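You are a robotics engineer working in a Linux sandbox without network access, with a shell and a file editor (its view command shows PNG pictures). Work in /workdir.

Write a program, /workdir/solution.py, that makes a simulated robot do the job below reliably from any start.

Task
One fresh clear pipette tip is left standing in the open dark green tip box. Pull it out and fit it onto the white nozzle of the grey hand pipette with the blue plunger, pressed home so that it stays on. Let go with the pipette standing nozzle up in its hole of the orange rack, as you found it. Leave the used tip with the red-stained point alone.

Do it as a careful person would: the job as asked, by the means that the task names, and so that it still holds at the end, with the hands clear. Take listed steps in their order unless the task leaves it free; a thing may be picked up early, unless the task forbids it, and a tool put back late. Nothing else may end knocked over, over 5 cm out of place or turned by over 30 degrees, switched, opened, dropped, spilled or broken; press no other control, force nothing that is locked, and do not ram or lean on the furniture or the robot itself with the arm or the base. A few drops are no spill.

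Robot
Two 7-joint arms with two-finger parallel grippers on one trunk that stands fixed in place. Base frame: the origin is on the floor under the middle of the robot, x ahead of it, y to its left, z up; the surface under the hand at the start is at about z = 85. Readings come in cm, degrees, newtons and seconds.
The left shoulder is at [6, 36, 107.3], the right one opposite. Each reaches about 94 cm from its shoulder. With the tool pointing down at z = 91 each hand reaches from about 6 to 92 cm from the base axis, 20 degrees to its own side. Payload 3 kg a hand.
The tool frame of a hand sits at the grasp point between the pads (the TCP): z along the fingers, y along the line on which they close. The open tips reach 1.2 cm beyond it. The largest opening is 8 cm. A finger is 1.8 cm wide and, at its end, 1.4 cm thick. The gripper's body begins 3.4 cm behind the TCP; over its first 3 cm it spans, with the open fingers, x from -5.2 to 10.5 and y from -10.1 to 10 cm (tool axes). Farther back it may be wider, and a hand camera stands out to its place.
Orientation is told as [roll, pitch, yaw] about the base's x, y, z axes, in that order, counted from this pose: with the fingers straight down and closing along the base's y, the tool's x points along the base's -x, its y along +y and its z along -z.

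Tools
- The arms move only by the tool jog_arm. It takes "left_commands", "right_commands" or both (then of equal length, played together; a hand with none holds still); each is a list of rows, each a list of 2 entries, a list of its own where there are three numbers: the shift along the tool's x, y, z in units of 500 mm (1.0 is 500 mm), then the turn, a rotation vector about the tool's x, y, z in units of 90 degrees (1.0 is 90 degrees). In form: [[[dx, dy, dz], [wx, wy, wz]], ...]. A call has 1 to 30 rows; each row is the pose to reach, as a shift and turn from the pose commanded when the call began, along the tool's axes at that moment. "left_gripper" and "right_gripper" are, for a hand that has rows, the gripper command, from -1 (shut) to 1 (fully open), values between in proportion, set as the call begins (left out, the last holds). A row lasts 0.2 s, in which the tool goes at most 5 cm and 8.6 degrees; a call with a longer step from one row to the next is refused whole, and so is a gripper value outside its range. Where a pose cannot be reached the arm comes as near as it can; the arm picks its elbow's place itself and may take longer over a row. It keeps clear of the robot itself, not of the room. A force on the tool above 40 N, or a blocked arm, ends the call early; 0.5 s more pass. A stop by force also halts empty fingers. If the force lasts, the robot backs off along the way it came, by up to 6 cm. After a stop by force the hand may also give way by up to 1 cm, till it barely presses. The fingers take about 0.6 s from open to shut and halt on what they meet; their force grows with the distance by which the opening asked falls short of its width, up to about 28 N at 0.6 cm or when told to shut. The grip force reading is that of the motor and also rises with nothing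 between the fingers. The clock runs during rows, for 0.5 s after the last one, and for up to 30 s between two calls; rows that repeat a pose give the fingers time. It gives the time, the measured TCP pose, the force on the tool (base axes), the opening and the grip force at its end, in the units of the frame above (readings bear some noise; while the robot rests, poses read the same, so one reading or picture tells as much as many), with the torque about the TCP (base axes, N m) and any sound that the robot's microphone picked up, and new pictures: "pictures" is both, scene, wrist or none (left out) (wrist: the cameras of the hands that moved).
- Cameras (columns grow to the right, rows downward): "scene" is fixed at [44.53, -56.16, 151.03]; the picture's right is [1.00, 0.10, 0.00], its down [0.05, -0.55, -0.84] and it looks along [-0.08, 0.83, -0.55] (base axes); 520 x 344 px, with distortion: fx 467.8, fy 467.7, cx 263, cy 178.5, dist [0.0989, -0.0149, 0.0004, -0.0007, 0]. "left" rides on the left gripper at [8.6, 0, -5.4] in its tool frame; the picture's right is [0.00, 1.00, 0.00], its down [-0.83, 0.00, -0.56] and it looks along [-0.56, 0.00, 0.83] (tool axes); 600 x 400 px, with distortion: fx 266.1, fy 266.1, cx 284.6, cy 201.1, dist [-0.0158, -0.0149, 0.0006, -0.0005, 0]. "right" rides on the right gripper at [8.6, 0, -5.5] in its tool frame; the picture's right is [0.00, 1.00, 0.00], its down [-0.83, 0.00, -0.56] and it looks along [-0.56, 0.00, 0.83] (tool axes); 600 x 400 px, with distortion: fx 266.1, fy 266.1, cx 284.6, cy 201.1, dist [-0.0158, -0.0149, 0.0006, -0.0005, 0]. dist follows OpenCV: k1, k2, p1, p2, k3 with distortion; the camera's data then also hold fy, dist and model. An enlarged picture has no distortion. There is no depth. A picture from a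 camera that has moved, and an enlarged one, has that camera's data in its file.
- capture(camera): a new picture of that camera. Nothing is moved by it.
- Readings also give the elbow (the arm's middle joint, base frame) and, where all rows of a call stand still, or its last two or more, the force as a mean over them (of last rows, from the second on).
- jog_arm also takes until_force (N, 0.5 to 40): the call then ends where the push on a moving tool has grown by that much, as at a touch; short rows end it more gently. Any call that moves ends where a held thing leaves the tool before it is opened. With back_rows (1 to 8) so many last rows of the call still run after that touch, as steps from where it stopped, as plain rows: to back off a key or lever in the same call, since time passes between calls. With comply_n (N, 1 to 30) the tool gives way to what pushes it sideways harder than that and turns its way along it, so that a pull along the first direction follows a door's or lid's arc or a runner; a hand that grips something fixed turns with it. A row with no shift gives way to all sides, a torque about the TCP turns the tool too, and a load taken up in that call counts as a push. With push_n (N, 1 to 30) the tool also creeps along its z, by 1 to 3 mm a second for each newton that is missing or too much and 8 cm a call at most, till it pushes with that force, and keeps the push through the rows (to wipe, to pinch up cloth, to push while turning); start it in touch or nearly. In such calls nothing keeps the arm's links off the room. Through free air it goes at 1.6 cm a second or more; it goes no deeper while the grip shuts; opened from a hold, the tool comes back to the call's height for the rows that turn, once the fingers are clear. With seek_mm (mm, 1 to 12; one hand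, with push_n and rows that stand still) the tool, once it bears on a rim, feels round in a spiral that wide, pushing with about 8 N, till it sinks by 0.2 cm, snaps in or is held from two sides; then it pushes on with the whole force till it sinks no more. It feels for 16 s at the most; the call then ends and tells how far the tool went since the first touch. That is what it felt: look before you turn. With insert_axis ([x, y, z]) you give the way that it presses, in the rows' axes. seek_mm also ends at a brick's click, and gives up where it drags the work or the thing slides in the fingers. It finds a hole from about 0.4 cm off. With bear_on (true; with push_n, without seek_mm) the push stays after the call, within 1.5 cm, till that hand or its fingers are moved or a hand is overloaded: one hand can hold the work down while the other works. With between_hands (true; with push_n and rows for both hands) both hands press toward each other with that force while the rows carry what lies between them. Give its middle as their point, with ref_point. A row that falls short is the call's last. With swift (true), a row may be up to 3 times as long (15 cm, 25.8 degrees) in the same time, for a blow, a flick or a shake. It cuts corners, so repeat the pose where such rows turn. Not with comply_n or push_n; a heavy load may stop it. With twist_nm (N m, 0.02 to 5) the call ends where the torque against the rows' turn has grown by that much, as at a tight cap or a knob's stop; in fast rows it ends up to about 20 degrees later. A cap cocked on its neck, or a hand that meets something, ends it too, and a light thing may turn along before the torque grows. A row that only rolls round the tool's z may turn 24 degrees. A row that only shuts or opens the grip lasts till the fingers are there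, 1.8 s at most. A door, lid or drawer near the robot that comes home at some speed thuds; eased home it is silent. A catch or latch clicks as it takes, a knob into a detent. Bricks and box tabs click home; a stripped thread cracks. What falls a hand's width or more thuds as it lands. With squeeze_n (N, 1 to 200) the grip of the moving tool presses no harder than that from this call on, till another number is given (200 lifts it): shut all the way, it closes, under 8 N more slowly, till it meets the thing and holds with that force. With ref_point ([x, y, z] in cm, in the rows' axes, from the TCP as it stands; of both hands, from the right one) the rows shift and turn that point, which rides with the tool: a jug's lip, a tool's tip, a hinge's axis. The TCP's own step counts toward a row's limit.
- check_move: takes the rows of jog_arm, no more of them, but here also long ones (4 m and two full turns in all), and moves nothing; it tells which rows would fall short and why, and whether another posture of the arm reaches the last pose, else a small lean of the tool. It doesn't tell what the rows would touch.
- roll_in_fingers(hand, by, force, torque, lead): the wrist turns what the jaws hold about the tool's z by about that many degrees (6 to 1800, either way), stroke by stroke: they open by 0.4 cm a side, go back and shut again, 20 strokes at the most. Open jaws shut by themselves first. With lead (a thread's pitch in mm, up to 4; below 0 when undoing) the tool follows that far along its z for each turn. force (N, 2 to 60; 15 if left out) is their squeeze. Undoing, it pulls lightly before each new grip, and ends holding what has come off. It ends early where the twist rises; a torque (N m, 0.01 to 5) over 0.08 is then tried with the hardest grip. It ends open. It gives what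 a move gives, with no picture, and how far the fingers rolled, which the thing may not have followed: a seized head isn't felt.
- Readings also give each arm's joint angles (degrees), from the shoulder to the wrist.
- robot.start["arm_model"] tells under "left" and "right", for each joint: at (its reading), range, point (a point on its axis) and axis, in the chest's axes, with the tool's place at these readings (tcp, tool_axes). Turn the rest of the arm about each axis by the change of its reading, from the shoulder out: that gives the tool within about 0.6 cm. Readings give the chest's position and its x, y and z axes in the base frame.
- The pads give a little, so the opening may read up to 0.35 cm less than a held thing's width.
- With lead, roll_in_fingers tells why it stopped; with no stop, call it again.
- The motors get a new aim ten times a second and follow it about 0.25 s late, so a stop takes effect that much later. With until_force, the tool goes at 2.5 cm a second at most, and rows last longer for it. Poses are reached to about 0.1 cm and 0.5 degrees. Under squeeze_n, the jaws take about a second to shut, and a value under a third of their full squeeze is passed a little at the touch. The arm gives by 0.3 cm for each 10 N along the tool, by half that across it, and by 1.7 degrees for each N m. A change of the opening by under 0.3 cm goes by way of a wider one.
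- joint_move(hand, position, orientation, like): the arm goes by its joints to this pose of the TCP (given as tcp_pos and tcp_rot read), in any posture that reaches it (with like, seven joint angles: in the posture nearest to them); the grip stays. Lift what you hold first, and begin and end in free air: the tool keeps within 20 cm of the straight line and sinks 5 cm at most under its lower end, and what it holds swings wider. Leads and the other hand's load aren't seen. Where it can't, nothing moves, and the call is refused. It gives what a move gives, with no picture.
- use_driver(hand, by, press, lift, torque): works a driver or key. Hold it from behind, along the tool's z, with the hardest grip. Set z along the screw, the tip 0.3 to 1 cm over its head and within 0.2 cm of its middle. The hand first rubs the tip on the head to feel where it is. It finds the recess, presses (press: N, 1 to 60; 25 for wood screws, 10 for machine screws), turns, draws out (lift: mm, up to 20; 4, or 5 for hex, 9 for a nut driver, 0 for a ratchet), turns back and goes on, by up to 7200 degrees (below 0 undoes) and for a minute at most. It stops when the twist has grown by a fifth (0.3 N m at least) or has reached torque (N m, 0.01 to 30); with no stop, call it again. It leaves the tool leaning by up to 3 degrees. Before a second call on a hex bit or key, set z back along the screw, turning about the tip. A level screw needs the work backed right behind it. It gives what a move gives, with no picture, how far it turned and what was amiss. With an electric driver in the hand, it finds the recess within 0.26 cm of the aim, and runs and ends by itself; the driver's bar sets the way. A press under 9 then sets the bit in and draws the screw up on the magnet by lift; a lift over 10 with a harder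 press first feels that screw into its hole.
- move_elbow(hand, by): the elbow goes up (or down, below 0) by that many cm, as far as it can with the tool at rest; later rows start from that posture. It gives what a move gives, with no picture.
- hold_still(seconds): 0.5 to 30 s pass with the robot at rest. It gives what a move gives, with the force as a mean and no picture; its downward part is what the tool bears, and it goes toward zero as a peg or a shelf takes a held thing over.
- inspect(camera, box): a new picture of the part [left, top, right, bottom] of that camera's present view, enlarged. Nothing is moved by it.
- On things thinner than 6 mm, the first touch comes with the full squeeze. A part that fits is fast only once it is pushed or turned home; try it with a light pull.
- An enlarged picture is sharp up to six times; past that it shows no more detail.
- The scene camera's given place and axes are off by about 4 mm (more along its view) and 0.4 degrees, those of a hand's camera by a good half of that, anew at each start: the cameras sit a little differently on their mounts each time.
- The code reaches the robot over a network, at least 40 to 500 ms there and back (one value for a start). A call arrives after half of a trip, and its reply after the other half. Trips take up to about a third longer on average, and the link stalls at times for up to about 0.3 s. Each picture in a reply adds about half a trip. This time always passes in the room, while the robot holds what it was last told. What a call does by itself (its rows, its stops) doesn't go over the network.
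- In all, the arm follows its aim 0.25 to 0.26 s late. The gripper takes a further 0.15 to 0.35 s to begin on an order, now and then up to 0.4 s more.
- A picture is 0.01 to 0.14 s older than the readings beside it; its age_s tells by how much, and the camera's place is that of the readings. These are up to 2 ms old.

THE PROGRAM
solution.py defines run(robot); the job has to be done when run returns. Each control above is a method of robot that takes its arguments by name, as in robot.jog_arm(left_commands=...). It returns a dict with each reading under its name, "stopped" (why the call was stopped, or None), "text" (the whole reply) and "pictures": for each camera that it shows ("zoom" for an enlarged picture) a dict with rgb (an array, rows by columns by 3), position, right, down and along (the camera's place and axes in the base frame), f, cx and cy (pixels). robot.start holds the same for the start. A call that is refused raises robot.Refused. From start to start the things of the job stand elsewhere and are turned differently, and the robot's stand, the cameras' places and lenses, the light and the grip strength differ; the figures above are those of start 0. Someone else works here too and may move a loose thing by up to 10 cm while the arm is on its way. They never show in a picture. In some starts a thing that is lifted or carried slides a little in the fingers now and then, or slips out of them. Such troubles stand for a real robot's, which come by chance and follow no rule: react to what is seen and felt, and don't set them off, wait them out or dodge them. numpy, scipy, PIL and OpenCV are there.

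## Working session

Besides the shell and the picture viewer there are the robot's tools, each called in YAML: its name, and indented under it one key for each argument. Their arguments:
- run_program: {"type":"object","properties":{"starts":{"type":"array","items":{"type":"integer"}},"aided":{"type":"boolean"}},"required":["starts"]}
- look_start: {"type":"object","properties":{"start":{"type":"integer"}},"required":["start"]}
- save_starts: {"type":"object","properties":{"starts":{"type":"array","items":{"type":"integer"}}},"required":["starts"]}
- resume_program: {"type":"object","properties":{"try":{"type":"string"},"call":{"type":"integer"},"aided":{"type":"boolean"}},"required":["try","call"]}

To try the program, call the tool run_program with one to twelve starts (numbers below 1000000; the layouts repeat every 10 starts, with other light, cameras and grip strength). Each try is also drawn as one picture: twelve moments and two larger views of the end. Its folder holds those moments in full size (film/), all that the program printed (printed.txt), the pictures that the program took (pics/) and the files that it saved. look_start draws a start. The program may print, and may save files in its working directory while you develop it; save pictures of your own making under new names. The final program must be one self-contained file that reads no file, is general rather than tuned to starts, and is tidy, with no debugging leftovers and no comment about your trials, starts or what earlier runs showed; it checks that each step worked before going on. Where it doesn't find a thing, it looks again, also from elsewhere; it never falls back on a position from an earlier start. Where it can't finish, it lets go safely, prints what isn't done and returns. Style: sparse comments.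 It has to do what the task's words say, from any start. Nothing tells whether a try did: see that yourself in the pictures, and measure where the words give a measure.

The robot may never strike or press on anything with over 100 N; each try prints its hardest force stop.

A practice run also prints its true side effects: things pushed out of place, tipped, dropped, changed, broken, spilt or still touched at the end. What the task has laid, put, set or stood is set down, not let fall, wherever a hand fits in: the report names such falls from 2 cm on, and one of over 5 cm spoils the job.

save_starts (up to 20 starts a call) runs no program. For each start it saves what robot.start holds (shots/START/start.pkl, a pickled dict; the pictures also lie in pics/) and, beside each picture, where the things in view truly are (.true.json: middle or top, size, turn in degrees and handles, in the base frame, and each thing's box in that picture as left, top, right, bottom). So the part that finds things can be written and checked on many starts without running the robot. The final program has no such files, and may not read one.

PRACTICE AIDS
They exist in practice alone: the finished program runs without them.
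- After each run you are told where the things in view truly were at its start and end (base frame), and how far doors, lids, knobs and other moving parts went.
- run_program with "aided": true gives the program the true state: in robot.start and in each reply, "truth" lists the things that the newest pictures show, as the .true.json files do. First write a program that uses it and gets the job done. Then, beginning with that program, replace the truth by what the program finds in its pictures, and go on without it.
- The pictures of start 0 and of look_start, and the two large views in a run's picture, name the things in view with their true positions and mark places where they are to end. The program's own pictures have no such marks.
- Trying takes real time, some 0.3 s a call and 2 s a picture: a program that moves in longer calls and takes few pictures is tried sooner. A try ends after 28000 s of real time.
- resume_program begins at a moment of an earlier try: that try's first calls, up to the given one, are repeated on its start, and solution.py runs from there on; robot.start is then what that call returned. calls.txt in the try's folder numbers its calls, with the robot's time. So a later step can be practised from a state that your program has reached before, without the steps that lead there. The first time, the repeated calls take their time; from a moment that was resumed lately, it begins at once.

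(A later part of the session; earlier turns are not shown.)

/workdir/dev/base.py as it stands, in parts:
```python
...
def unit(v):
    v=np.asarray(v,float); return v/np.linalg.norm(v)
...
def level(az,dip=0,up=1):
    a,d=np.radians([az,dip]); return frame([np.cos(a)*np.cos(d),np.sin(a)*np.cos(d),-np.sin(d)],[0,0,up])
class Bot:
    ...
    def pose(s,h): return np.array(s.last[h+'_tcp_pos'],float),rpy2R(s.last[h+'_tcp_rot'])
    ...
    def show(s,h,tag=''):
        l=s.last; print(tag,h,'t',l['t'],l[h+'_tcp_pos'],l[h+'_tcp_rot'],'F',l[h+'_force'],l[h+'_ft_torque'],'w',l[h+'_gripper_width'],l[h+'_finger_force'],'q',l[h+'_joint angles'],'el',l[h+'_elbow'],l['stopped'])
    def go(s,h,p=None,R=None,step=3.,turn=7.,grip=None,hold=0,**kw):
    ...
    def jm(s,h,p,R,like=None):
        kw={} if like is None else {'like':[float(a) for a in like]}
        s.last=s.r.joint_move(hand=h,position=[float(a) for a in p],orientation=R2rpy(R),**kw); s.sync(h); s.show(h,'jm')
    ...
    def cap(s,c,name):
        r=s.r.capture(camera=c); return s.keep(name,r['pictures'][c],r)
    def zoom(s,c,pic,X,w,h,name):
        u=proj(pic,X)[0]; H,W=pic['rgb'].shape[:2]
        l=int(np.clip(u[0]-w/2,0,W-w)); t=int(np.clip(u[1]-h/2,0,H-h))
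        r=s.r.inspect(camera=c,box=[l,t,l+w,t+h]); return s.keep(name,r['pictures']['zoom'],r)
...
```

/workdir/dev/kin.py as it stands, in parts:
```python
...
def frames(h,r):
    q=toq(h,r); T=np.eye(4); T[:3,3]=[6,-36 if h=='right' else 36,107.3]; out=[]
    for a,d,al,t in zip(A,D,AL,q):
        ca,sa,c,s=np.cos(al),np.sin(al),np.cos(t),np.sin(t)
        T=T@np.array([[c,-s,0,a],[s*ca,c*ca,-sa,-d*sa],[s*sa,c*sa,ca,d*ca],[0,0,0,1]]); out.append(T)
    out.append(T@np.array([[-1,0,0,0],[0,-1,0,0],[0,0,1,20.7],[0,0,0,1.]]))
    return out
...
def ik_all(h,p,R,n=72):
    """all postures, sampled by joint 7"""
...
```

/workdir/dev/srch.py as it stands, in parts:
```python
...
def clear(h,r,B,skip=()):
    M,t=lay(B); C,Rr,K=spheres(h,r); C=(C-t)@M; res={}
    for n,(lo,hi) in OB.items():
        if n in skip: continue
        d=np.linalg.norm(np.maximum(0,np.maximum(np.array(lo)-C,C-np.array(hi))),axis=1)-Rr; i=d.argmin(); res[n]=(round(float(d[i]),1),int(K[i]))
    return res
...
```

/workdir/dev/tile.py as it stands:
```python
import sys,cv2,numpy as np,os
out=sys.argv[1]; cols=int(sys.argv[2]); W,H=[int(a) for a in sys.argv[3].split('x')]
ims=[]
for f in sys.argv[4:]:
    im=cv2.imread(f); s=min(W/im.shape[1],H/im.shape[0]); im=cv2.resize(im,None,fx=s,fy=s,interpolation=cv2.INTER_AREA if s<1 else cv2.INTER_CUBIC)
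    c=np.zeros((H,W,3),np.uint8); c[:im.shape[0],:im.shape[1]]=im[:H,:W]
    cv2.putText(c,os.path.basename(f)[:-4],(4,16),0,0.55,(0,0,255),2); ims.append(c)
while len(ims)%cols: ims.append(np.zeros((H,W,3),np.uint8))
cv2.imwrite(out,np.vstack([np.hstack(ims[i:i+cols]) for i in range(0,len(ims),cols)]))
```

```bash
cd /workdir/dev; cat > mk.sh <<'E'
#!/bin/bash
# experiment = base + kin + srch + given file
cd /workdir/dev
( cat base.py; sed '/^if __name__/,$d;/^from base/d' kin.py; sed '/^if __name__/,$d;/^from kin/d' srch.py; cat help.py; cat $1 ) > ../solution.py
E
chmod +x mk.sh; cat > help.py <<'E'
def near(h,p,R,like):
    s=ik_all(h,np.asarray(p,float),R,329); return min(s,key=lambda r:np.linalg.norm(r-like))
def pathclear(h,a,b,B):
    a=np.array(a,float); w=(99,)
    for k in np.linspace(0,1,40):
        c=clear(h,a+(b-a)*k,B); n=min(c,key=lambda n:c[n][0])
        if c[n][0]<w[0]: w=(c[n][0],n,c[n][1],round(k,2))
    return w
def jto(b,h,p,R,like,B=0):
    q=near(h,p,R,like); w=pathclear(h,b.last[h+'_joint angles'],q,B); print('plan',q.round(),w)
    assert w[0]>0.5
    b.jm(h,p,R,q)
def tr(rep,tag=''):
    print('   TRUTH',tag,[(t['name'],t.get('centre'),t.get('tilt'),t.get('yaw')) for t in rep.get('truth',[]) if 'pipette' in t['name'] and 'used' not in t['name']])
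E
cat > s4.py <<'E'
from srch import *
exec(open('help.py').read())
q=np.array([25.6,-5.5,5.2,94.2,0.5,91.3,30.8])
for p,R,l in [([61,17,116],level(75,25,-1),[20,40,35,85,80,15,-120]),([62.2,23,95.4],level(75,25,-1),[8,58,56,85,68,1,-120]),([61,17,116],level(75,25,-1),[20,40,35,85,80,15,-120]),([53,-8,120],level(120,-25,1),[0,25,20,123,90,100,38]),([46,-1.6,107],level(120,-25,1),[0,25,20,123,90,100,38])]:
    n=near('right',p,R,l); print(n.round(),pathclear('right',q,n,0)); q=n
q=np.array([3.2,-36.8,7.7,127.3,4.6,89.3,9.3])
for p,R,l in [([38,5,112],level(-65,20,-1),[-45,5,80,140,130,35,-150]),([42.6,5.6,95.7],level(-65,20,-1),[-45,5,80,140,130,35,-150]),([46,-1.6,95.7],level(-65,20,-1),[-45,5,80,140,130,35,-150])]:
    n=near('left',p,R,l); print(n.round(),pathclear('left',q,n,0)); q=n
E
python3 s4.py
```

```text
[ 17.  21.  30.  97.  73.  23. -95.] (7.3, 'post', 7, np.float64(0.97))
[   8.   59.   56.   85.   67.    1. -119.] (1.9, 'prong', 7, np.float64(1.0))
[ 17.  21.  30.  97.  73.  23. -95.] (1.9, 'prong', 7, np.float64(0.0))
[ 24.  18. -19. 114. 100. 128.  56.] (3.3, 'noz', 7, np.float64(0.69))
[-21.  31.  40. 123.  81. 103.  37.] (0.5, 'vial', 5, np.float64(0.46))
[  -4.  -49.   42.  162.  119.   51. -108.] (1.4, 'post', 7, np.float64(0.0))
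[ -33.  -15.   67.  158.  136.   56. -148.] (2.1, 'table', 7, np.float64(1.0))
[ -32.   14.   70.  141.  142.   35. -170.] (1.3, 'noz', 7, np.float64(1.0))
```

```bash
cd /workdir/dev; cat > e3.py <<'E'
def run(robot):
    b=Bot(robot); G=level(75,25,-1); T=np.array([62.22,22.98,95.6]); N=np.array([46,-1.6,105.9])
    b.go('left',[32,22,125])
    jto(b,'right',[61,17,116],G,[20,40,35,85,80,15,-120])
    jto(b,'right',T+[0,0,7]-3*unit(G[:,2]*[1,1,0]),G,[8,58,56,85,68,1,-120])
    p=b.cap('right','a1'); b.zoom('right',p,T,100,66,'a1z')
    b.go('right',T+[0,0,3],step=1.5,grip=4,hold=2)
    p=b.cap('right','a2'); b.zoom('right',p,T,100,66,'a2z')
    b.go('right',T+[0,0,-0.15],step=.5,hold=2,until_force=4)
    p=b.cap('right','a3'); b.zoom('right',p,T-[0,0,.5],100,66,'a3z')
    p=b.cap('scene','a3s')
    b.go('right',grip=0,hold=3)
    p=b.cap('right','a4'); b.zoom('right',p,T-[0,0,.5],100,66,'a4z')
    b.go('right',T+[0,0,2],step=.5,hold=1)
    b.go('right',T+[0,0,11],step=1.5,hold=1,pictures='both'); tr(b.last)
    p=b.cap('right','a5')
    jto(b,'right',[61,17,116],G,[20,40,35,85,80,15,-120])
    I=level(115,-25,1)
    jto(b,'right',[50,-8,120],I,[0,25,20,123,90,100,38])
    jto(b,'right',N+[0,0,3]-2*unit(I[:,2]*[1,1,0]),I,[0,25,20,123,90,100,38])
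    b.go('right',N+[0,0,2],step=.5,hold=2,pictures='both'); tr(b.last)
    p=b.cap('right','b1'); b.zoom('right',p,N+[0,0,1],150,100,'b1z')
    p=b.cap('scene','b1s')
E
./mk.sh e3.py
```

```text
(no output)
```

run_program:
  starts: [0]
  aided: true

```text
start 0: the program crashed; ended at 21 s after 20 calls; force stops 0; side effects: tip box tip6 is still touched; picture: runs/005_start0/film.png
truly, at the start (base frame, cm): hand pipette middle [46.0, -1.6, 96.7], turned -90.0 degrees; glass vial middle [67.0, -11.6, 94.3], turned -110.0 degrees; glass vial middle [67.0, -13.2, 94.3], turned -73.0 degrees; glass vial middle [67.0, -16.4, 94.3], turned -99.0 degrees; glass vial middle [69.1, -11.6, 94.3], turned -107.0 degrees; glass vial middle [69.1, -13.2, 94.3], turned -70.0 degrees; fresh pipette tip middle [62.2, 23.0, 91.2], turned -90.0 degrees; glass vial middle [67.0, -21.3, 94.3], turned -88.0 degrees; glass vial middle [71.1, -11.6, 94.3], turned -104.0 degrees; glass vial middle [71.1, -13.2, 94.3], turned -67.0 degrees; glass vial middle [69.1, -21.3, 94.3], turned -85.0 degrees; tube rack middle [46.0, -10.0, 87.7], turned -90.0 degrees; glass vial middle [73.2, -13.2, 94.3], turned -64.0 degrees; vial rack middle [70.1, -18.5, 93.0], turned -90.0 degrees; glass vial middle [67.0, -26.1, 94.3], turned -77.0 degrees; carboy cap middle [75.5, 46.7, 103.4], turned -90.0 degrees
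truly, at the end (base frame, cm): hand pipette middle [46.0, -1.6, 96.7], turned -90.0 degrees; fresh pipette tip middle [60.9, 16.9, 111.8], turned -89.0 degrees; tip box lid middle [73.5, 28.3, 96.7], turned to 110.2 degrees (shut 0.0, open 115.0); tip box middle [64.7, 28.2, 89.5], turned -90.0 degrees; carboy cap middle [75.5, 46.7, 103.4], turned -90.0 degrees; glass vial middle [67.0, -11.6, 94.3], turned -110.0 degrees; glass vial middle [69.1, -11.6, 94.3], turned -107.0 degrees; carboy middle [75.5, 46.7, 101.7], turned -90.0 degrees; glass vial middle [71.1, -11.6, 94.3], turned -104.0 degrees; glass vial middle [67.0, -13.2, 94.3], turned -73.0 degrees; glass vial middle [69.1, -13.2, 94.3], turned -70.0 degrees; pump inlet hose middle [89.1, 42.9, 113.2]; pipette plunger middle [46.0, -1.6, 85.7], slid to -0.0 (shut 0.0, open 1.4); glass vial middle [71.1, -13.2, 94.3], turned -67.0 degrees; glass vial middle [73.2, -13.2, 94.3], turned -64.0 degrees; glass vial middle [67.0, -16.4, 94.3], turned -99.0 degrees
truly, parts that move: pipette plunger slides from 0 (shut) to 14 (open) mm: -0 at the start, -0 to -0 on the way, -0 at the end; tip box lid turns from 0 (shut) to 115 (open) degrees: 110 at the start, 110 to 110.2 on the way, 110.2 at the end
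1, 0.0, -0.01] w 8.0 0.0 q [2.8, 46.3, 56.4, 93.8, 67.3, 3.7, -111.4] el [31.8, -28.02, 125.68] None
go right t 9.3 [62.2, 23.0, 98.67] [-0.4, -64.9, 75.4] F [0.1, -0.6, 0.1] [0.03, 0.03, -0.01] w 4.01 0.0 q [8.7, 53.7, 54.0, 86.6, 64.5, 2.3, -112.2] el [32.75, -25.16, 122.27] None
go right t 12.2 [62.19, 23.05, 95.43] [-0.4, -64.9, 75.3] F [-0.5, 0.6, -0.2] [0.03, 0.02, -0.01] w 4.01 0.0 q [7.5, 59.2, 57.0, 85.3, 64.8, 0.0, -117.6] el [34.38, -25.07, 119.45] None
go right t 14.9 [62.18, 23.05, 95.45] [-0.4, -64.9, 75.4] F [0.2, 0.4, 0.1] [0.03, -0.01, 0.01] w 0.83 27.9 q [7.5, 59.1, 57.0, 85.3, 64.8, 0.0, -117.6] el [34.36, -25.29, 119.81] None
go right t 17.2 [62.22, 22.98, 97.57] [-0.4, -64.9, 75.4] F [0.5, -0.4, -0.4] [-0.02, -0.02, -0.01] w 0.83 27.7 q [8.0, 55.6, 55.3, 86.3, 64.2, 1.3, -113.8] el [33.4, -25.41, 121.44] None
go right t 19.3 [62.18, 22.98, 106.55] [-0.4, -64.9, 75.4] F [-0.1, 0.0, -0.6] [0.02, 0.01, 0.01] w 0.83 28.2 q [11.4, 42.6, 47.5, 88.3, 59.6, 7.7, -97.1] el [29.69, -24.78, 126.86] None
   TRUTH  [('hand pipette', [46.0, -1.6, 96.7], 0, -90.0), ('fresh pipette tip', [62.2, 22.9, 102.3], 180, -89.0), ('pipette plunger', [46.0, -1.6, 85.7], None, None)]
plan [ 17.  21.  30.  97.  73.  23. -95.] (2.2, 'post', 7, np.float64(0.0))
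jm right t 21.2 [60.94, 16.96, 116.06] [0.5, -64.8, 74.5] F [0.4, 0.2, -0.1] [0.01, -0.01, 0.0] w 0.83 27.9 q [16.7, 20.8, 30.2, 97.1, 72.4, 22.5, -94.2] el [21.78, -26.94, 134.21] None
plan [ 16.  10.  -9. 124.  98. 121.  52.] (1.6, 'noz', 7, np.float64(0.67))
Traceback (most recent call last):
  File "solution.py", line 163, in run
    jto(b,'right',[50,-8,120],I,[0,25,20,123,90,100,38])
    ~~~^^^^^^^^^^^^^^^^^^^^^^^^^^^^^^^^^^^^^^^^^^^^^^^^^
  File "solution.py", line 142, in jto
    b.jm(h,p,R,q)
    ~~~~^^^^^^^^^
  File "solution.py", line 41, in jm
    s.last=s.r.joint_move(hand=h,position=[float(a) for a in p],orientation=R2rpy(R),**kw); s.sync(h); s.show(h,'jm')
           ~~~~~~~~~~~~~~^^^^^^^^^^^^^^^^^^^^^^^^^^^^^^^^^^^^^^^^^^^^^^^^^^^^^^^^^^^^^^^^^
Refused: it found no way there; nothing moved
```

```bash
cd /workdir; d=$(ls -d runs/*|tail -1); cat $d/printed.txt; python3 dev/tile.py dev/t.png 4 480x320 $d/x_*.png
```

```text
go left t 1.4 [31.98, 22.23, 125.0] [0.1, -0.1, 0.0] F [0.8, 0.2, 0.0] [0.03, 0.02, 0.04] w 8.0 0.0 q [6.8, -48.2, 12.7, 132.6, 9.3, 94.8, 16.1] el [-12.28, 36.15, 134.32] None
plan [ 17.  21.  30.  97.  73.  23. -95.] (7.3, 'post', 7, np.float64(0.97))
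jm right t 5.3 [60.99, 17.06, 115.99] [-0.1, -65.1, 75.1] F [0.8, -0.5, -0.1] [-0.02, 0.0, -0.01] w 8.0 0.1 q [18.1, 20.7, 28.7, 96.9, 73.9, 22.9, -95.5] el [21.76, -26.9, 134.23] None
plan [   3.   46.   56.   94.   69.    4. -112.] (4.4, 'post', 7, np.float64(0.87))
jm right t 6.9 [61.46, 20.06, 102.6] [-0.5, -64.9, 75.4] F [0.1, 0.4, -0.8] [-0.01, 0.0, -0.01] w 8.0 0.0 q [2.8, 46.3, 56.4, 93.8, 67.3, 3.7, -111.4] el [31.8, -28.02, 125.68] None
go right t 9.3 [62.2, 23.0, 98.67] [-0.4, -64.9, 75.4] F [0.1, -0.6, 0.1] [0.03, 0.03, -0.01] w 4.01 0.0 q [8.7, 53.7, 54.0, 86.6, 64.5, 2.3, -112.2] el [32.75, -25.16, 122.27] None
go right t 12.2 [62.19, 23.05, 95.43] [-0.4, -64.9, 75.3] F [-0.5, 0.6, -0.2] [0.03, 0.02, -0.01] w 4.01 0.0 q [7.5, 59.2, 57.0, 85.3, 64.8, 0.0, -117.6] el [34.38, -25.07, 119.45] None
go right t 14.9 [62.18, 23.05, 95.45] [-0.4, -64.9, 75.4] F [0.2, 0.4, 0.1] [0.03, -0.01, 0.01] w 0.83 27.9 q [7.5, 59.1, 57.0, 85.3, 64.8, 0.0, -117.6] el [34.36, -25.29, 119.81] None
go right t 17.2 [62.22, 22.98, 97.57] [-0.4, -64.9, 75.4] F [0.5, -0.4, -0.4] [-0.02, -0.02, -0.01] w 0.83 27.7 q [8.0, 55.6, 55.3, 86.3, 64.2, 1.3, -113.8] el [33.4, -25.41, 121.44] None
go right t 19.3 [62.18, 22.98, 106.55] [-0.4, -64.9, 75.4] F [-0.1, 0.0, -0.6] [0.02, 0.01, 0.01] w 0.83 28.2 q [11.4, 42.6, 47.5, 88.3, 59.6, 7.7, -97.1] el [29.69, -24.78, 126.86] None
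   TRUTH  [('hand pipette', [46.0, -1.6, 96.7], 0, -90.0), ('fresh pipette tip', [62.2, 22.9, 102.3], 180, -89.0), ('pipette plunger', [46.0, -1.6, 85.7], None, None)]
plan [ 17.  21.  30.  97.  73.  23. -95.] (2.2, 'post', 7, np.float64(0.0))
jm right t 21.2 [60.94, 16.96, 116.06] [0.5, -64.8, 74.5] F [0.4, 0.2, -0.1] [0.01, -0.01, 0.0] w 0.83 27.9 q [16.7, 20.8, 30.2, 97.1, 72.4, 22.5, -94.2] el [21.78, -26.94, 134.21] None
plan [ 16.  10.  -9. 124.  98. 121.  52.] (1.6, 'noz', 7, np.float64(0.67))
Traceback (most recent call last):
  File "solution.py", line 163, in run
    jto(b,'right',[50,-8,120],I,[0,25,20,123,90,100,38])
    ~~~^^^^^^^^^^^^^^^^^^^^^^^^^^^^^^^^^^^^^^^^^^^^^^^^^
  File "solution.py", line 142, in jto
    b.jm(h,p,R,q)
    ~~~~^^^^^^^^^
  File "solution.py", line 41, in jm
    s.last=s.r.joint_move(hand=h,position=[float(a) for a in p],orientation=R2rpy(R),**kw); s.sync(h); s.show(h,'jm')
           ~~~~~~~~~~~~~~^^^^^^^^^^^^^^^^^^^^^^^^^^^^^^^^^^^^^^^^^^^^^^^^^^^^^^^^^^^^^^^^^
Refused: it found no way there; nothing moved
```

View /workdir/dev/t.png

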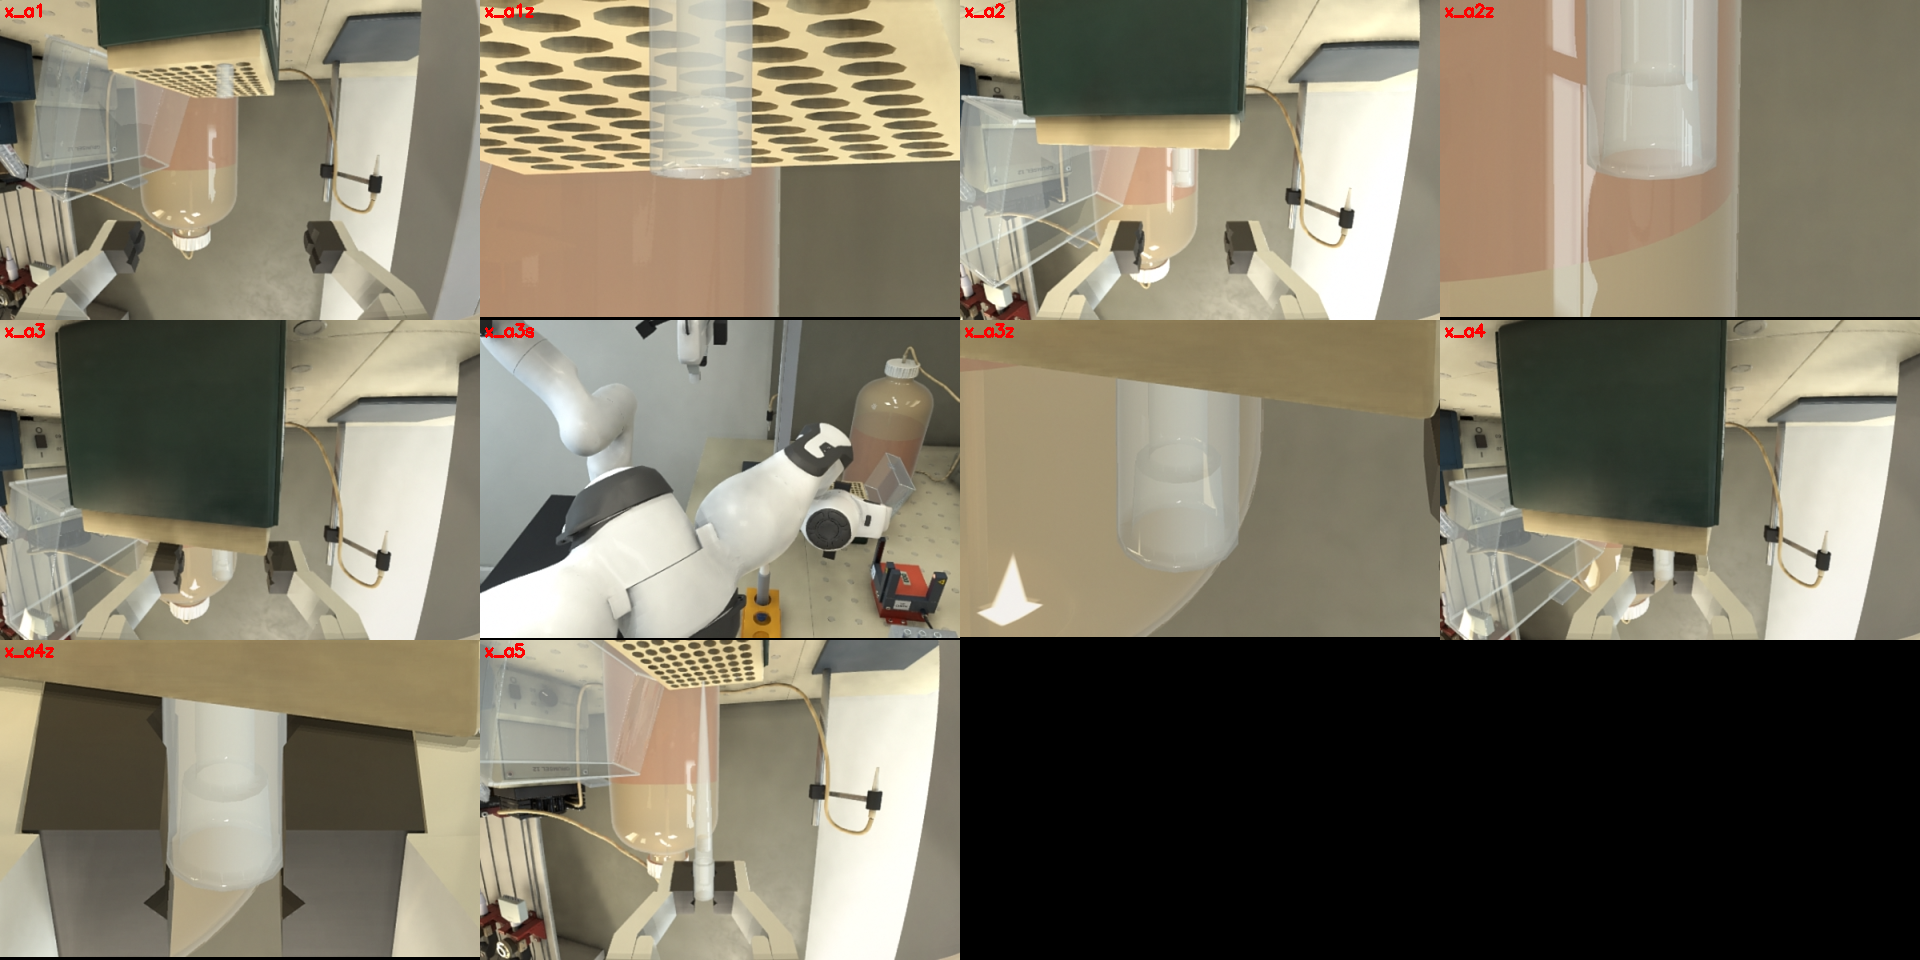

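```bash
cd /workdir/dev; python3 - <<'E'
s=open('help.py').read()
s=s.replace("    b.jm(h,p,R,q)\n","""    q0=np.array(b.last[h+'_joint angles']); n=int(np.ceil(abs(q-q0).max()/50))
    for k in range(1,n+1):
        r=q0+(q-q0)*k/n; F=frames(h,r)[7]; b.jm(h,F[:3,3],F[:3,:3],r)
""")
open('help.py','w').write(s)
E
cat > e4.py <<'E'
def run(robot):
    b=Bot(robot); N=np.array([46,-1.6,105.9])
    I=level(115,-25,1)
    jto(b,'right',[50,-8,125],I,[0,25,20,123,90,100,38])
    H=level(-65,20,-1); hz=unit(H[:,2]*[1,1,0]); C=np.array([46,-1.6,95.7])
    jto(b,'left',C-8*hz+[0,0,14],H,[-45,5,80,140,130,35,-150])
    p=b.cap('left','l0')
    jto(b,'left',C-6*hz,H,[-45,5,80,140,130,35,-150])
    p=b.cap('left','l1')
    b.go('left',C,step=1,grip=5,hold=2,until_force=4)
    p=b.cap('left','l2')
    b.go('left',grip=0,hold=3,pictures='both'); tr(b.last)
    p=b.cap('left','l3')
    b.go('left',C+[0,0,.5],step=.25,hold=2,pictures='both'); tr(b.last)
    N=N+[0,0,.5]
    jto(b,'right',N+[0,0,4]-2*unit(I[:,2]*[1,1,0]),I,[0,25,20,123,90,100,38])
    b.go('right',N+[0,0,2],I,step=.5,hold=2,pictures='both'); tr(b.last)
    p=b.cap('right','b1'); b.zoom('right',p,N+[0,0,1],150,100,'b1z')
    p=b.cap('scene','b1s')
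    b.go('right',N+[0,0,.6],step=.5,hold=2,pictures='both'); tr(b.last)
    p=b.cap('right','b2'); b.zoom('right',p,N+[0,0,.5],100,66,'b2z')
E
./mk.sh e4.py; tail -3 ../runs/005_start0/calls.txt
```

```text
17 19.3 s jog_arm
18 19.6 s capture
19 21.2 s joint_move
```

resume_program:
  try: "005_start0"
  call: 19
  aided: true

```text
start 0: the program ran to its end; ended at 51 s after 23 calls; force stops 0; side effects: hand pipette is still touched; tip box tip6 is still touched; picture: runs/006_start0/film.png
truly, at the start (base frame, cm): hand pipette middle [46.0, -1.6, 96.7], turned -90.0 degrees; glass vial middle [67.0, -11.6, 94.3], turned -110.0 degrees; glass vial middle [67.0, -13.2, 94.3], turned -73.0 degrees; glass vial middle [67.0, -16.4, 94.3], turned -99.0 degrees; glass vial middle [69.1, -11.6, 94.3], turned -107.0 degrees; glass vial middle [69.1, -13.2, 94.3], turned -70.0 degrees; fresh pipette tip middle [62.2, 23.0, 91.2], turned -90.0 degrees; glass vial middle [67.0, -21.3, 94.3], turned -88.0 degrees; glass vial middle [71.1, -11.6, 94.3], turned -104.0 degrees; glass vial middle [71.1, -13.2, 94.3], turned -67.0 degrees; glass vial middle [69.1, -21.3, 94.3], turned -85.0 degrees; tube rack middle [46.0, -10.0, 87.7], turned -90.0 degrees; glass vial middle [73.2, -13.2, 94.3], turned -64.0 degrees; vial rack middle [70.1, -18.5, 93.0], turned -90.0 degrees; glass vial middle [67.0, -26.1, 94.3], turned -77.0 degrees; carboy cap middle [75.5, 46.7, 103.4], turned -90.0 degrees
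truly, at the end (base frame, cm): hand pipette middle [46.0, -1.6, 97.2], turned -90.0 degrees; fresh pipette tip middle [46.1, -1.6, 111.4], turned -82.0 degrees; tube rack middle [46.0, -10.0, 87.7], turned -90.0 degrees; glass vial middle [67.0, -11.6, 94.3], turned -110.0 degrees; glass vial middle [67.0, -13.2, 94.3], turned -73.0 degrees; glass vial middle [67.0, -14.8, 94.3], turned -86.0 degrees; glass vial middle [69.1, -11.6, 94.3], turned -107.0 degrees; glass vial middle [67.0, -16.4, 94.3], turned -99.0 degrees; glass vial middle [69.1, -13.2, 94.3], turned -70.0 degrees; glass vial middle [67.0, -18.0, 94.3], turned -62.0 degrees; glass vial middle [71.1, -11.6, 94.3], turned -104.0 degrees; glass vial middle [71.1, -13.2, 94.3], turned -67.0 degrees; vial rack middle [70.1, -18.5, 93.0], turned -90.0 degrees; glass vial middle [73.2, -13.2, 94.3], turned -64.0 degrees; tip box middle [64.7, 28.2, 89.5], turned -90.0 degrees; glass bottle middle [71.4, -32.7, 92.1], turned -86.0 degrees
truly, parts that move: pipette plunger slides from 0 (shut) to 14 (open) mm: -0 at the start, -0 to -0 on the way, -0 at the end; tip box lid turns from 0 (shut) to 115 (open) degrees: 110 at the start, 110 to 110.2 on the way, 110.2 at the end
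.0] w 8.0 0.0 q [2.5, -44.4, 21.8, 141.0, 45.3, 79.8, -27.5] el [-10.47, 33.55, 135.06] None
jm left t 32.2 [37.1, 2.8, 115.84] [-33.8, -46.5, -45.2] F [0.7, 0.4, -0.3] [0.01, 0.02, 0.01] w 8.0 0.1 q [-6.9, -41.9, 34.4, 148.7, 83.4, 67.7, -72.4] el [-9.39, 29.31, 135.36] None
jm left t 34.1 [42.64, 5.7, 109.73] [0.4, -70.2, -65.5] F [-0.5, 0.0, 0.4] [-0.01, -0.03, 0.01] w 8.0 0.1 q [-12.4, -38.1, 44.1, 157.0, 120.2, 53.2, -117.6] el [-7.41, 27.08, 135.68] None
plan [ -36.  -10.   70.  154.  137.   52. -151.] (2.1, 'table', 7, np.float64(1.0))
jm left t 36.2 [43.47, 3.85, 95.68] [0.4, -70.3, -65.4] F [-0.1, 0.0, -0.6] [0.02, 0.01, 0.01] w 8.0 0.0 q [-34.6, -9.6, 69.1, 153.9, 137.5, 51.4, -152.0] el [8.29, 28.52, 138.96] None
go left t 39.9 [46.04, -1.59, 95.75] [0.2, -70.2, -65.3] F [0.4, 0.2, -0.1] [0.0, -0.02, -0.01] w 4.99 0.0 q [-31.0, 13.0, 69.0, 141.1, 142.0, 35.1, -169.5] el [18.52, 34.58, 137.53] None
go left t 42.1 [46.03, -1.59, 95.75] [0.3, -70.2, -65.3] F [0.4, 1.0, -0.4] [-0.02, -0.01, 0.01] w 2.03 27.8 q [-31.0, 13.0, 69.0, 141.1, 142.0, 35.1, -169.5] el [18.52, 34.58, 137.53] None
   TRUTH  [('hand pipette', [46.0, -1.6, 96.7], 0, -90.0), ('fresh pipette tip', [50.0, -8.0, 129.3], 0, -81.0), ('pipette plunger', [46.0, -1.6, 85.7], None, None)]
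go left t 43.9 [45.94, -1.6, 96.22] [0.3, -70.2, -65.3] F [-0.4, 0.2, -0.3] [0.0, -0.02, 0.01] w 2.03 28.4 q [-31.8, 11.4, 70.1, 141.4, 141.7, 35.4, -167.8] el [17.75, 34.1, 137.32] None
   TRUTH  [('hand pipette', [46.0, -1.6, 97.2], 0, -90.0), ('fresh pipette tip', [50.0, -8.0, 129.3], 0, -81.0), ('pipette plunger', [45.9, -1.6, 86.1], None, None)]
plan [ 26.  18. -13. 127.  98. 120.  39.] (2.9, 'noz', 7, np.float64(1.0))
jm right t 45.6 [46.82, -3.42, 110.37] [-179.9, 64.8, 115.3] F [0.0, 0.7, 0.1] [-0.02, -0.01, 0.0] w 0.86 27.8 q [26.7, 18.8, -14.2, 127.3, 98.4, 120.9, 39.1] el [22.76, -29.87, 134.6] None
go right t 47.8 [46.06, -1.59, 108.5] [-179.4, 65.3, 115.3] F [0.5, 0.6, 0.3] [0.0, 0.02, -0.01] w 0.86 27.9 q [27.8, 20.3, -12.8, 127.6, 99.4, 119.0, 36.8] el [23.29, -28.92, 134.01] None
   TRUTH  [('hand pipette', [46.0, -1.6, 97.2], 0, -90.0), ('fresh pipette tip', [46.1, -1.6, 112.8], 0, -82.0)]
go right t 50.4 [46.03, -1.6, 107.1] [-179.4, 65.3, 115.3] F [-0.3, 0.4, 0.9] [0.01, -0.01, 0.03] w 0.86 27.5 q [27.5, 22.2, -12.6, 127.2, 98.9, 119.5, 35.3] el [24.02, -28.5, 133.53] None
   TRUTH  [('hand pipette', [46.0, -1.6, 97.2], 0, -90.0), ('fresh pipette tip', [46.1, -1.6, 111.3], 0, -82.0)]
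```

```bash
cd /workdir; d=$(ls -d runs/*|tail -1); sed 's/ el \[.*\]//' $d/printed.txt; python3 dev/tile.py dev/t.png 3 540x360 $d/x_*.png
```

```text
plan [  7.   5.   1. 123. 100. 118.  58.] (3.9, 'noz', 7, np.float64(0.62))
jm right t 23.0 [58.64, 12.59, 113.32] [64.1, -33.3, 15.8] F [-0.5, -0.8, -0.1] [-0.01, 0.01, 0.01] w 0.86 28.4 q [12.3, 17.1, 25.1, 103.8, 79.4, 45.9, -56.5] None
jm right t 24.8 [55.87, 7.23, 114.37] [79.7, 12.9, 10.0] F [1.0, -0.4, -0.3] [0.0, 0.0, 0.03] w 0.86 28.0 q [10.7, 13.3, 16.6, 109.9, 86.0, 70.4, -18.1] None
jm right t 26.5 [52.94, 0.64, 118.73] [101.5, 54.7, 28.4] F [-0.6, 0.1, 0.0] [0.03, 0.03, 0.03] w 0.86 28.4 q [7.7, 9.3, 9.8, 116.6, 93.2, 94.2, 19.7] None
jm right t 28.3 [50.01, -8.03, 125.01] [179.9, 65.0, 115.1] F [-1.2, 0.9, 0.9] [-0.01, 0.0, -0.02] w 0.86 28.1 q [0.6, 5.6, 7.1, 122.9, 100.0, 118.0, 58.0] None
plan [ -13.  -39.   45.  157.  120.   54. -117.] (3.9, 'post', 6, np.float64(1.0))
jm left t 30.3 [33.04, 8.86, 119.58] [-26.6, -13.6, -35.6] F [1.0, 0.0, 0.8] [0.02, 0.0, 0.0] w 8.0 0.0 q [2.5, -44.4, 21.8, 141.0, 45.3, 79.8, -27.5] None
jm left t 32.2 [37.1, 2.8, 115.84] [-33.8, -46.5, -45.2] F [0.7, 0.4, -0.3] [0.01, 0.02, 0.01] w 8.0 0.1 q [-6.9, -41.9, 34.4, 148.7, 83.4, 67.7, -72.4] None
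jm left t 34.1 [42.64, 5.7, 109.73] [0.4, -70.2, -65.5] F [-0.5, 0.0, 0.4] [-0.01, -0.03, 0.01] w 8.0 0.1 q [-12.4, -38.1, 44.1, 157.0, 120.2, 53.2, -117.6] None
plan [ -36.  -10.   70.  154.  137.   52. -151.] (2.1, 'table', 7, np.float64(1.0))
jm left t 36.2 [43.47, 3.85, 95.68] [0.4, -70.3, -65.4] F [-0.1, 0.0, -0.6] [0.02, 0.01, 0.01] w 8.0 0.0 q [-34.6, -9.6, 69.1, 153.9, 137.5, 51.4, -152.0] None
go left t 39.9 [46.04, -1.59, 95.75] [0.2, -70.2, -65.3] F [0.4, 0.2, -0.1] [0.0, -0.02, -0.01] w 4.99 0.0 q [-31.0, 13.0, 69.0, 141.1, 142.0, 35.1, -169.5] None
go left t 42.1 [46.03, -1.59, 95.75] [0.3, -70.2, -65.3] F [0.4, 1.0, -0.4] [-0.02, -0.01, 0.01] w 2.03 27.8 q [-31.0, 13.0, 69.0, 141.1, 142.0, 35.1, -169.5] None
   TRUTH  [('hand pipette', [46.0, -1.6, 96.7], 0, -90.0), ('fresh pipette tip', [50.0, -8.0, 129.3], 0, -81.0), ('pipette plunger', [46.0, -1.6, 85.7], None, None)]
go left t 43.9 [45.94, -1.6, 96.22] [0.3, -70.2, -65.3] F [-0.4, 0.2, -0.3] [0.0, -0.02, 0.01] w 2.03 28.4 q [-31.8, 11.4, 70.1, 141.4, 141.7, 35.4, -167.8] None
   TRUTH  [('hand pipette', [46.0, -1.6, 97.2], 0, -90.0), ('fresh pipette tip', [50.0, -8.0, 129.3], 0, -81.0), ('pipette plunger', [45.9, -1.6, 86.1], None, None)]
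plan [ 26.  18. -13. 127.  98. 120.  39.] (2.9, 'noz', 7, np.float64(1.0))
jm right t 45.6 [46.82, -3.42, 110.37] [-179.9, 64.8, 115.3] F [0.0, 0.7, 0.1] [-0.02, -0.01, 0.0] w 0.86 27.8 q [26.7, 18.8, -14.2, 127.3, 98.4, 120.9, 39.1] None
go right t 47.8 [46.06, -1.59, 108.5] [-179.4, 65.3, 115.3] F [0.5, 0.6, 0.3] [0.0, 0.02, -0.01] w 0.86 27.9 q [27.8, 20.3, -12.8, 127.6, 99.4, 119.0, 36.8] None
   TRUTH  [('hand pipette', [46.0, -1.6, 97.2], 0, -90.0), ('fresh pipette tip', [46.1, -1.6, 112.8], 0, -82.0)]
go right t 50.4 [46.03, -1.6, 107.1] [-179.4, 65.3, 115.3] F [-0.3, 0.4, 0.9] [0.01, -0.01, 0.03] w 0.86 27.5 q [27.5, 22.2, -12.6, 127.2, 98.9, 119.5, 35.3] None
   TRUTH  [('hand pipette', [46.0, -1.6, 97.2], 0, -90.0), ('fresh pipette tip', [46.1, -1.6, 111.3], 0, -82.0)]
```

View /workdir/dev/t.png

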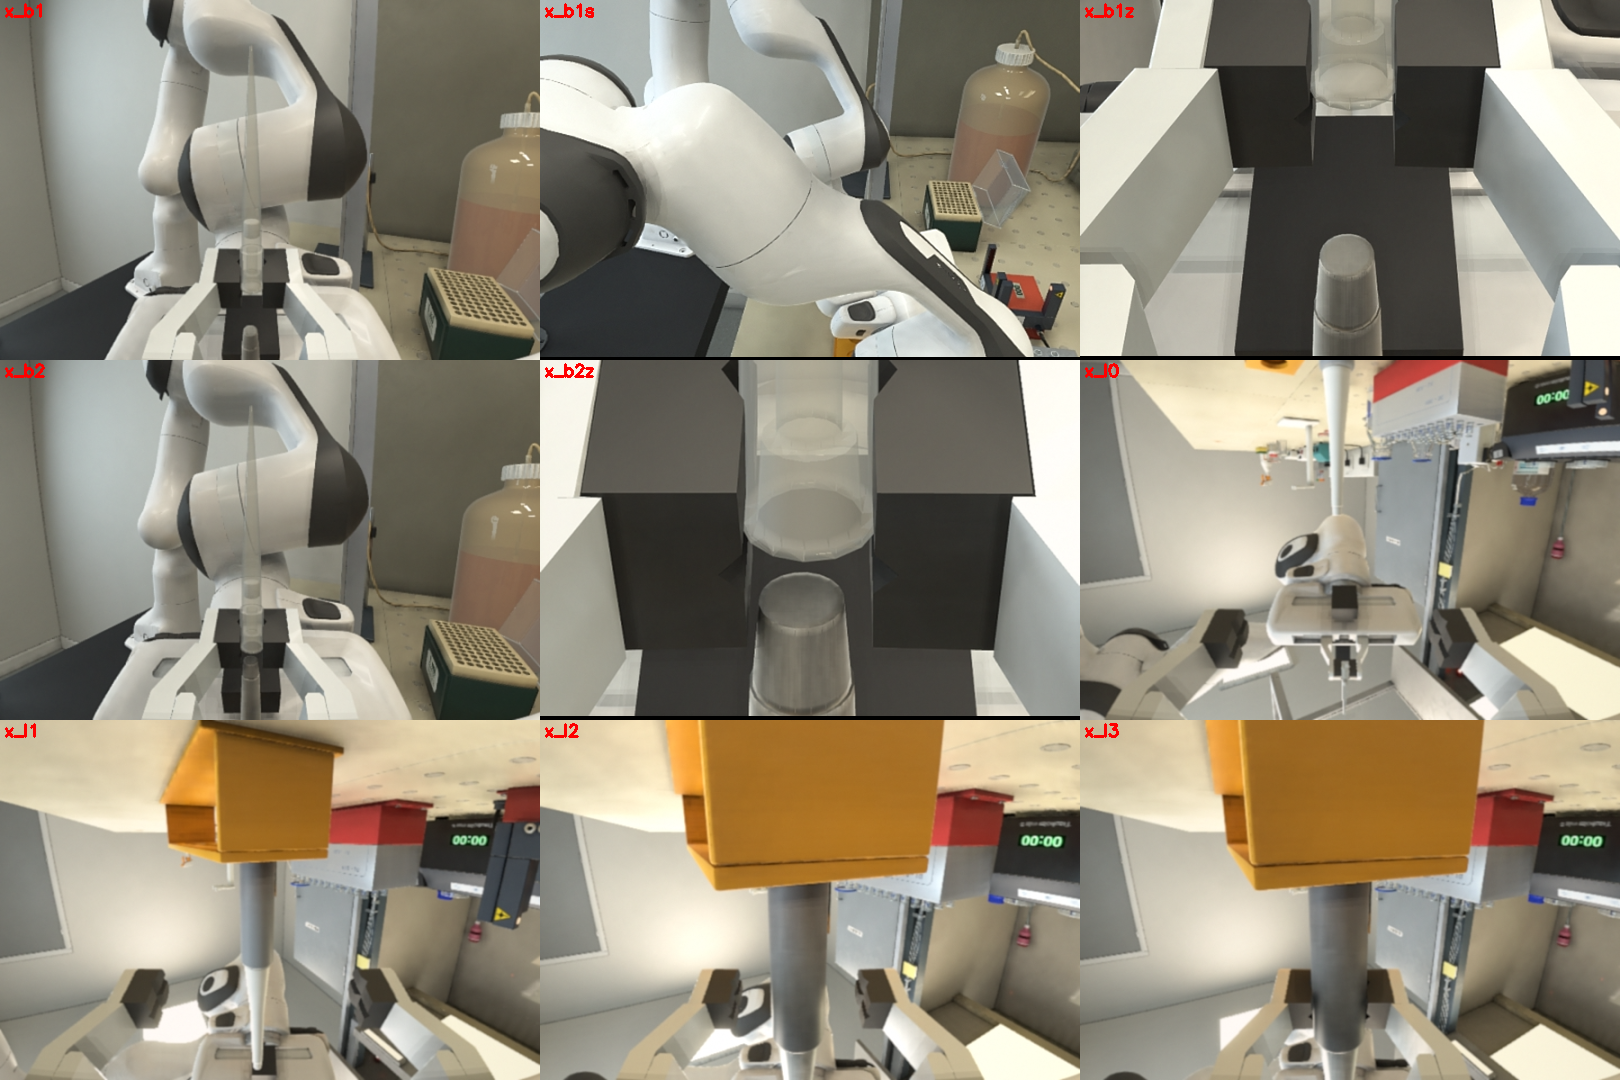

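```bash
cd /workdir/dev; sed -i "s/,'el',l\[h+'_elbow'\]//" base.py; cat > e5.py <<'E'
def run(robot):
    b=Bot(robot); p0=b.cmd['right'][0].copy()
    def ex():
        print('    L',b.last['left_tcp_pos'],b.last['left_force'],[l for l in b.last['text'].split('\n') if not l.startswith(('left_','right_','chest','t:','right joints','left joints'))])
    for d in [.5,.8,.95,1.05,1.15,1.25,1.35,1.45,1.55,1.65,1.75]:
        b.go('right',p0-[0,0,d],step=.1,hold=3); ex()
        if d in(.8,1.05,1.35): p=b.cap('right','c'); b.zoom('right',p,b.pose('right')[0],100,66,f'c{d}z')
        if b.last['right_force'][2]>18: break
    p=b.cap('right','c'); b.zoom('right',p,b.pose('right')[0],100,66,'dz')
    while d>0.9:
        d-=.1; b.go('right',p0-[0,0,d],step=.1,hold=3); ex()
        if b.last['right_force'][2]<-2: break
    b.zoom('right',b.cap('right','c'),b.pose('right')[0],100,66,'ez')
E
./mk.sh e5.py; tail -3 ../runs/006_start0/calls.txt
```

```text
40 50.4 s jog_arm
41 50.7 s capture
42 51.0 s inspect
```

resume_program:
  try: "006_start0"
  call: 40
  aided: true

```text
start 0: the program ran to its end; ended at 82 s after 28 calls; force stops 0; side effects: hand pipette is still touched; tip box tip6 is still touched; picture: runs/007_start0/film.png
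truly, at the start (base frame, cm): hand pipette middle [46.0, -1.6, 96.7], turned -90.0 degrees; glass vial middle [67.0, -11.6, 94.3], turned -110.0 degrees; glass vial middle [67.0, -13.2, 94.3], turned -73.0 degrees; glass vial middle [67.0, -16.4, 94.3], turned -99.0 degrees; glass vial middle [69.1, -11.6, 94.3], turned -107.0 degrees; glass vial middle [69.1, -13.2, 94.3], turned -70.0 degrees; fresh pipette tip middle [62.2, 23.0, 91.2], turned -90.0 degrees; glass vial middle [67.0, -21.3, 94.3], turned -88.0 degrees; glass vial middle [71.1, -11.6, 94.3], turned -104.0 degrees; glass vial middle [71.1, -13.2, 94.3], turned -67.0 degrees; glass vial middle [69.1, -21.3, 94.3], turned -85.0 degrees; tube rack middle [46.0, -10.0, 87.7], turned -90.0 degrees; glass vial middle [73.2, -13.2, 94.3], turned -64.0 degrees; vial rack middle [70.1, -18.5, 93.0], turned -90.0 degrees; glass vial middle [67.0, -26.1, 94.3], turned -77.0 degrees; carboy cap middle [75.5, 46.7, 103.4], turned -90.0 degrees
truly, at the end (base frame, cm): hand pipette middle [46.0, -1.6, 97.2], turned -90.0 degrees; fresh pipette tip middle [46.0, -1.6, 110.1], turned -83.0 degrees; tube rack middle [46.0, -10.0, 87.7], turned -90.0 degrees; glass vial middle [69.1, -11.6, 94.3], turned -107.0 degrees; glass vial middle [69.1, -13.2, 94.3], turned -70.0 degrees; glass vial middle [71.1, -11.6, 94.3], turned -104.0 degrees; glass vial middle [71.1, -13.2, 94.3], turned -67.0 degrees; vial rack middle [70.1, -18.5, 93.0], turned -90.0 degrees; glass vial middle [73.2, -13.2, 94.3], turned -64.0 degrees; used pipette tip middle [56.7, -25.7, 85.3], turned -160.0 degrees; tip box middle [64.7, 28.2, 89.5], turned -90.0 degrees; sample pot cap middle [61.9, -34.6, 90.1], turned -90.0 degrees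; sample pot middle [61.9, -34.6, 87.7], turned -90.0 degrees; glass bottle middle [71.4, -32.7, 92.1], turned -86.0 degrees; tip box lid middle [73.5, 28.3, 96.7], turned to 110.2 degrees (shut 0.0, open 115.0)
truly, parts that move: tip box lid turns from 0 (shut) to 115 (open) degrees: 110.2 at the start, 110.2 to 110.2 on the way, 110.2 at the end; pipette plunger slides from 0 (shut) to 14 (open) mm: -0 at the start, -0 to -0 on the way, -0 at the end
] F [0.0, -1.5, 4.5] [0.0, 0.01, 0.0] w 0.82 27.8 q [27.3, 24.0, -12.3, 126.5, 98.5, 119.9, 33.7] None
    L [45.97, -1.62, 96.12] [0.8, 0.9, -5.7] ['heard: snap']
go right t 65.7 [46.07, -1.56, 105.79] [179.8, 65.1, 114.6] F [-2.4, -1.3, 4.8] [0.01, -0.01, 0.02] w 0.82 28.2 q [27.3, 24.2, -12.3, 126.5, 98.5, 120.0, 33.6] None
    L [45.97, -1.62, 96.11] [1.9, 0.8, -6.1] []
go right t 67.2 [46.05, -1.61, 105.75] [179.8, 65.1, 114.5] F [-1.0, -0.3, 7.1] [0.0, -0.01, -0.01] w 0.82 27.9 q [27.2, 24.2, -12.3, 126.5, 98.4, 120.0, 33.5] None
    L [45.97, -1.64, 96.09] [0.9, -0.3, -7.6] []
go right t 68.8 [46.06, -1.58, 105.73] [179.7, 65.1, 114.5] F [-1.3, -1.0, 7.5] [0.01, -0.01, -0.02] w 0.82 27.9 q [27.2, 24.3, -12.3, 126.4, 98.4, 120.0, 33.5] None
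    L [45.97, -1.62, 96.08] [1.6, 0.6, -8.1] []
go right t 70.3 [46.08, -1.55, 105.67] [179.6, 65.1, 114.4] F [-0.5, -2.3, 9.2] [-0.02, -0.02, 0.0] w 0.82 28.2 q [27.2, 24.4, -12.2, 126.4, 98.4, 120.1, 33.4] None
    L [45.96, -1.6, 96.07] [1.3, 0.7, -9.1] []
go right t 72.2 [46.05, -1.58, 105.71] [179.7, 65.1, 114.5] F [-1.0, 0.1, 7.0] [0.02, 0.0, -0.01] w 0.82 27.4 q [27.2, 24.3, -12.2, 126.5, 98.4, 120.0, 33.4] None
    L [45.96, -1.62, 96.1] [0.8, 0.6, -7.7] []
go right t 73.9 [46.05, -1.56, 105.75] [179.8, 65.1, 114.5] F [-1.1, -1.4, 6.8] [0.0, -0.02, 0.03] w 0.82 28.7 q [27.2, 24.3, -12.2, 126.5, 98.4, 120.0, 33.5] None
    L [45.96, -1.61, 96.12] [1.1, 0.5, -6.6] []
go right t 75.4 [46.04, -1.61, 105.77] [179.9, 65.2, 114.6] F [-1.1, -0.2, 3.5] [0.04, 0.01, 0.02] w 0.82 28.0 q [27.1, 24.2, -12.2, 126.5, 98.4, 120.0, 33.5] None
    L [45.97, -1.64, 96.16] [0.9, 0.7, -4.4] []
go right t 77.0 [46.0, -1.6, 105.8] [180.0, 65.2, 114.7] F [-0.3, 0.6, 3.2] [-0.02, -0.02, 0.04] w 0.82 27.9 q [27.2, 24.1, -12.2, 126.6, 98.4, 119.9, 33.6] None
    L [45.95, -1.63, 96.18] [0.1, -0.2, -3.7] []
go right t 78.5 [46.01, -1.61, 105.79] [-179.8, 65.2, 115.0] F [-0.4, -1.3, 1.1] [-0.01, 0.03, 0.01] w 0.82 28.3 q [27.1, 24.0, -12.2, 126.7, 98.4, 119.9, 33.7] None
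    L [45.95, -1.63, 96.2] [0.9, -0.1, -1.7] []
go right t 80.0 [46.01, -1.6, 105.8] [-179.7, 65.2, 115.0] F [0.1, 0.3, 0.8] [-0.02, 0.0, -0.01] w 0.82 28.2 q [27.1, 24.0, -12.2, 126.7, 98.4, 119.9, 33.7] None
    L [45.95, -1.63, 96.21] [-0.1, 0.3, -0.8] []
go right t 81.7 [46.01, -1.61, 105.85] [-179.7, 65.2, 115.0] F [0.6, -0.6, -2.2] [0.01, 0.01, 0.02] w 0.81 28.3 q [27.1, 23.9, -12.2, 126.7, 98.4, 119.8, 33.8] None
    L [45.95, -1.63, 96.23] [-0.7, 0.5, 0.8] []
```

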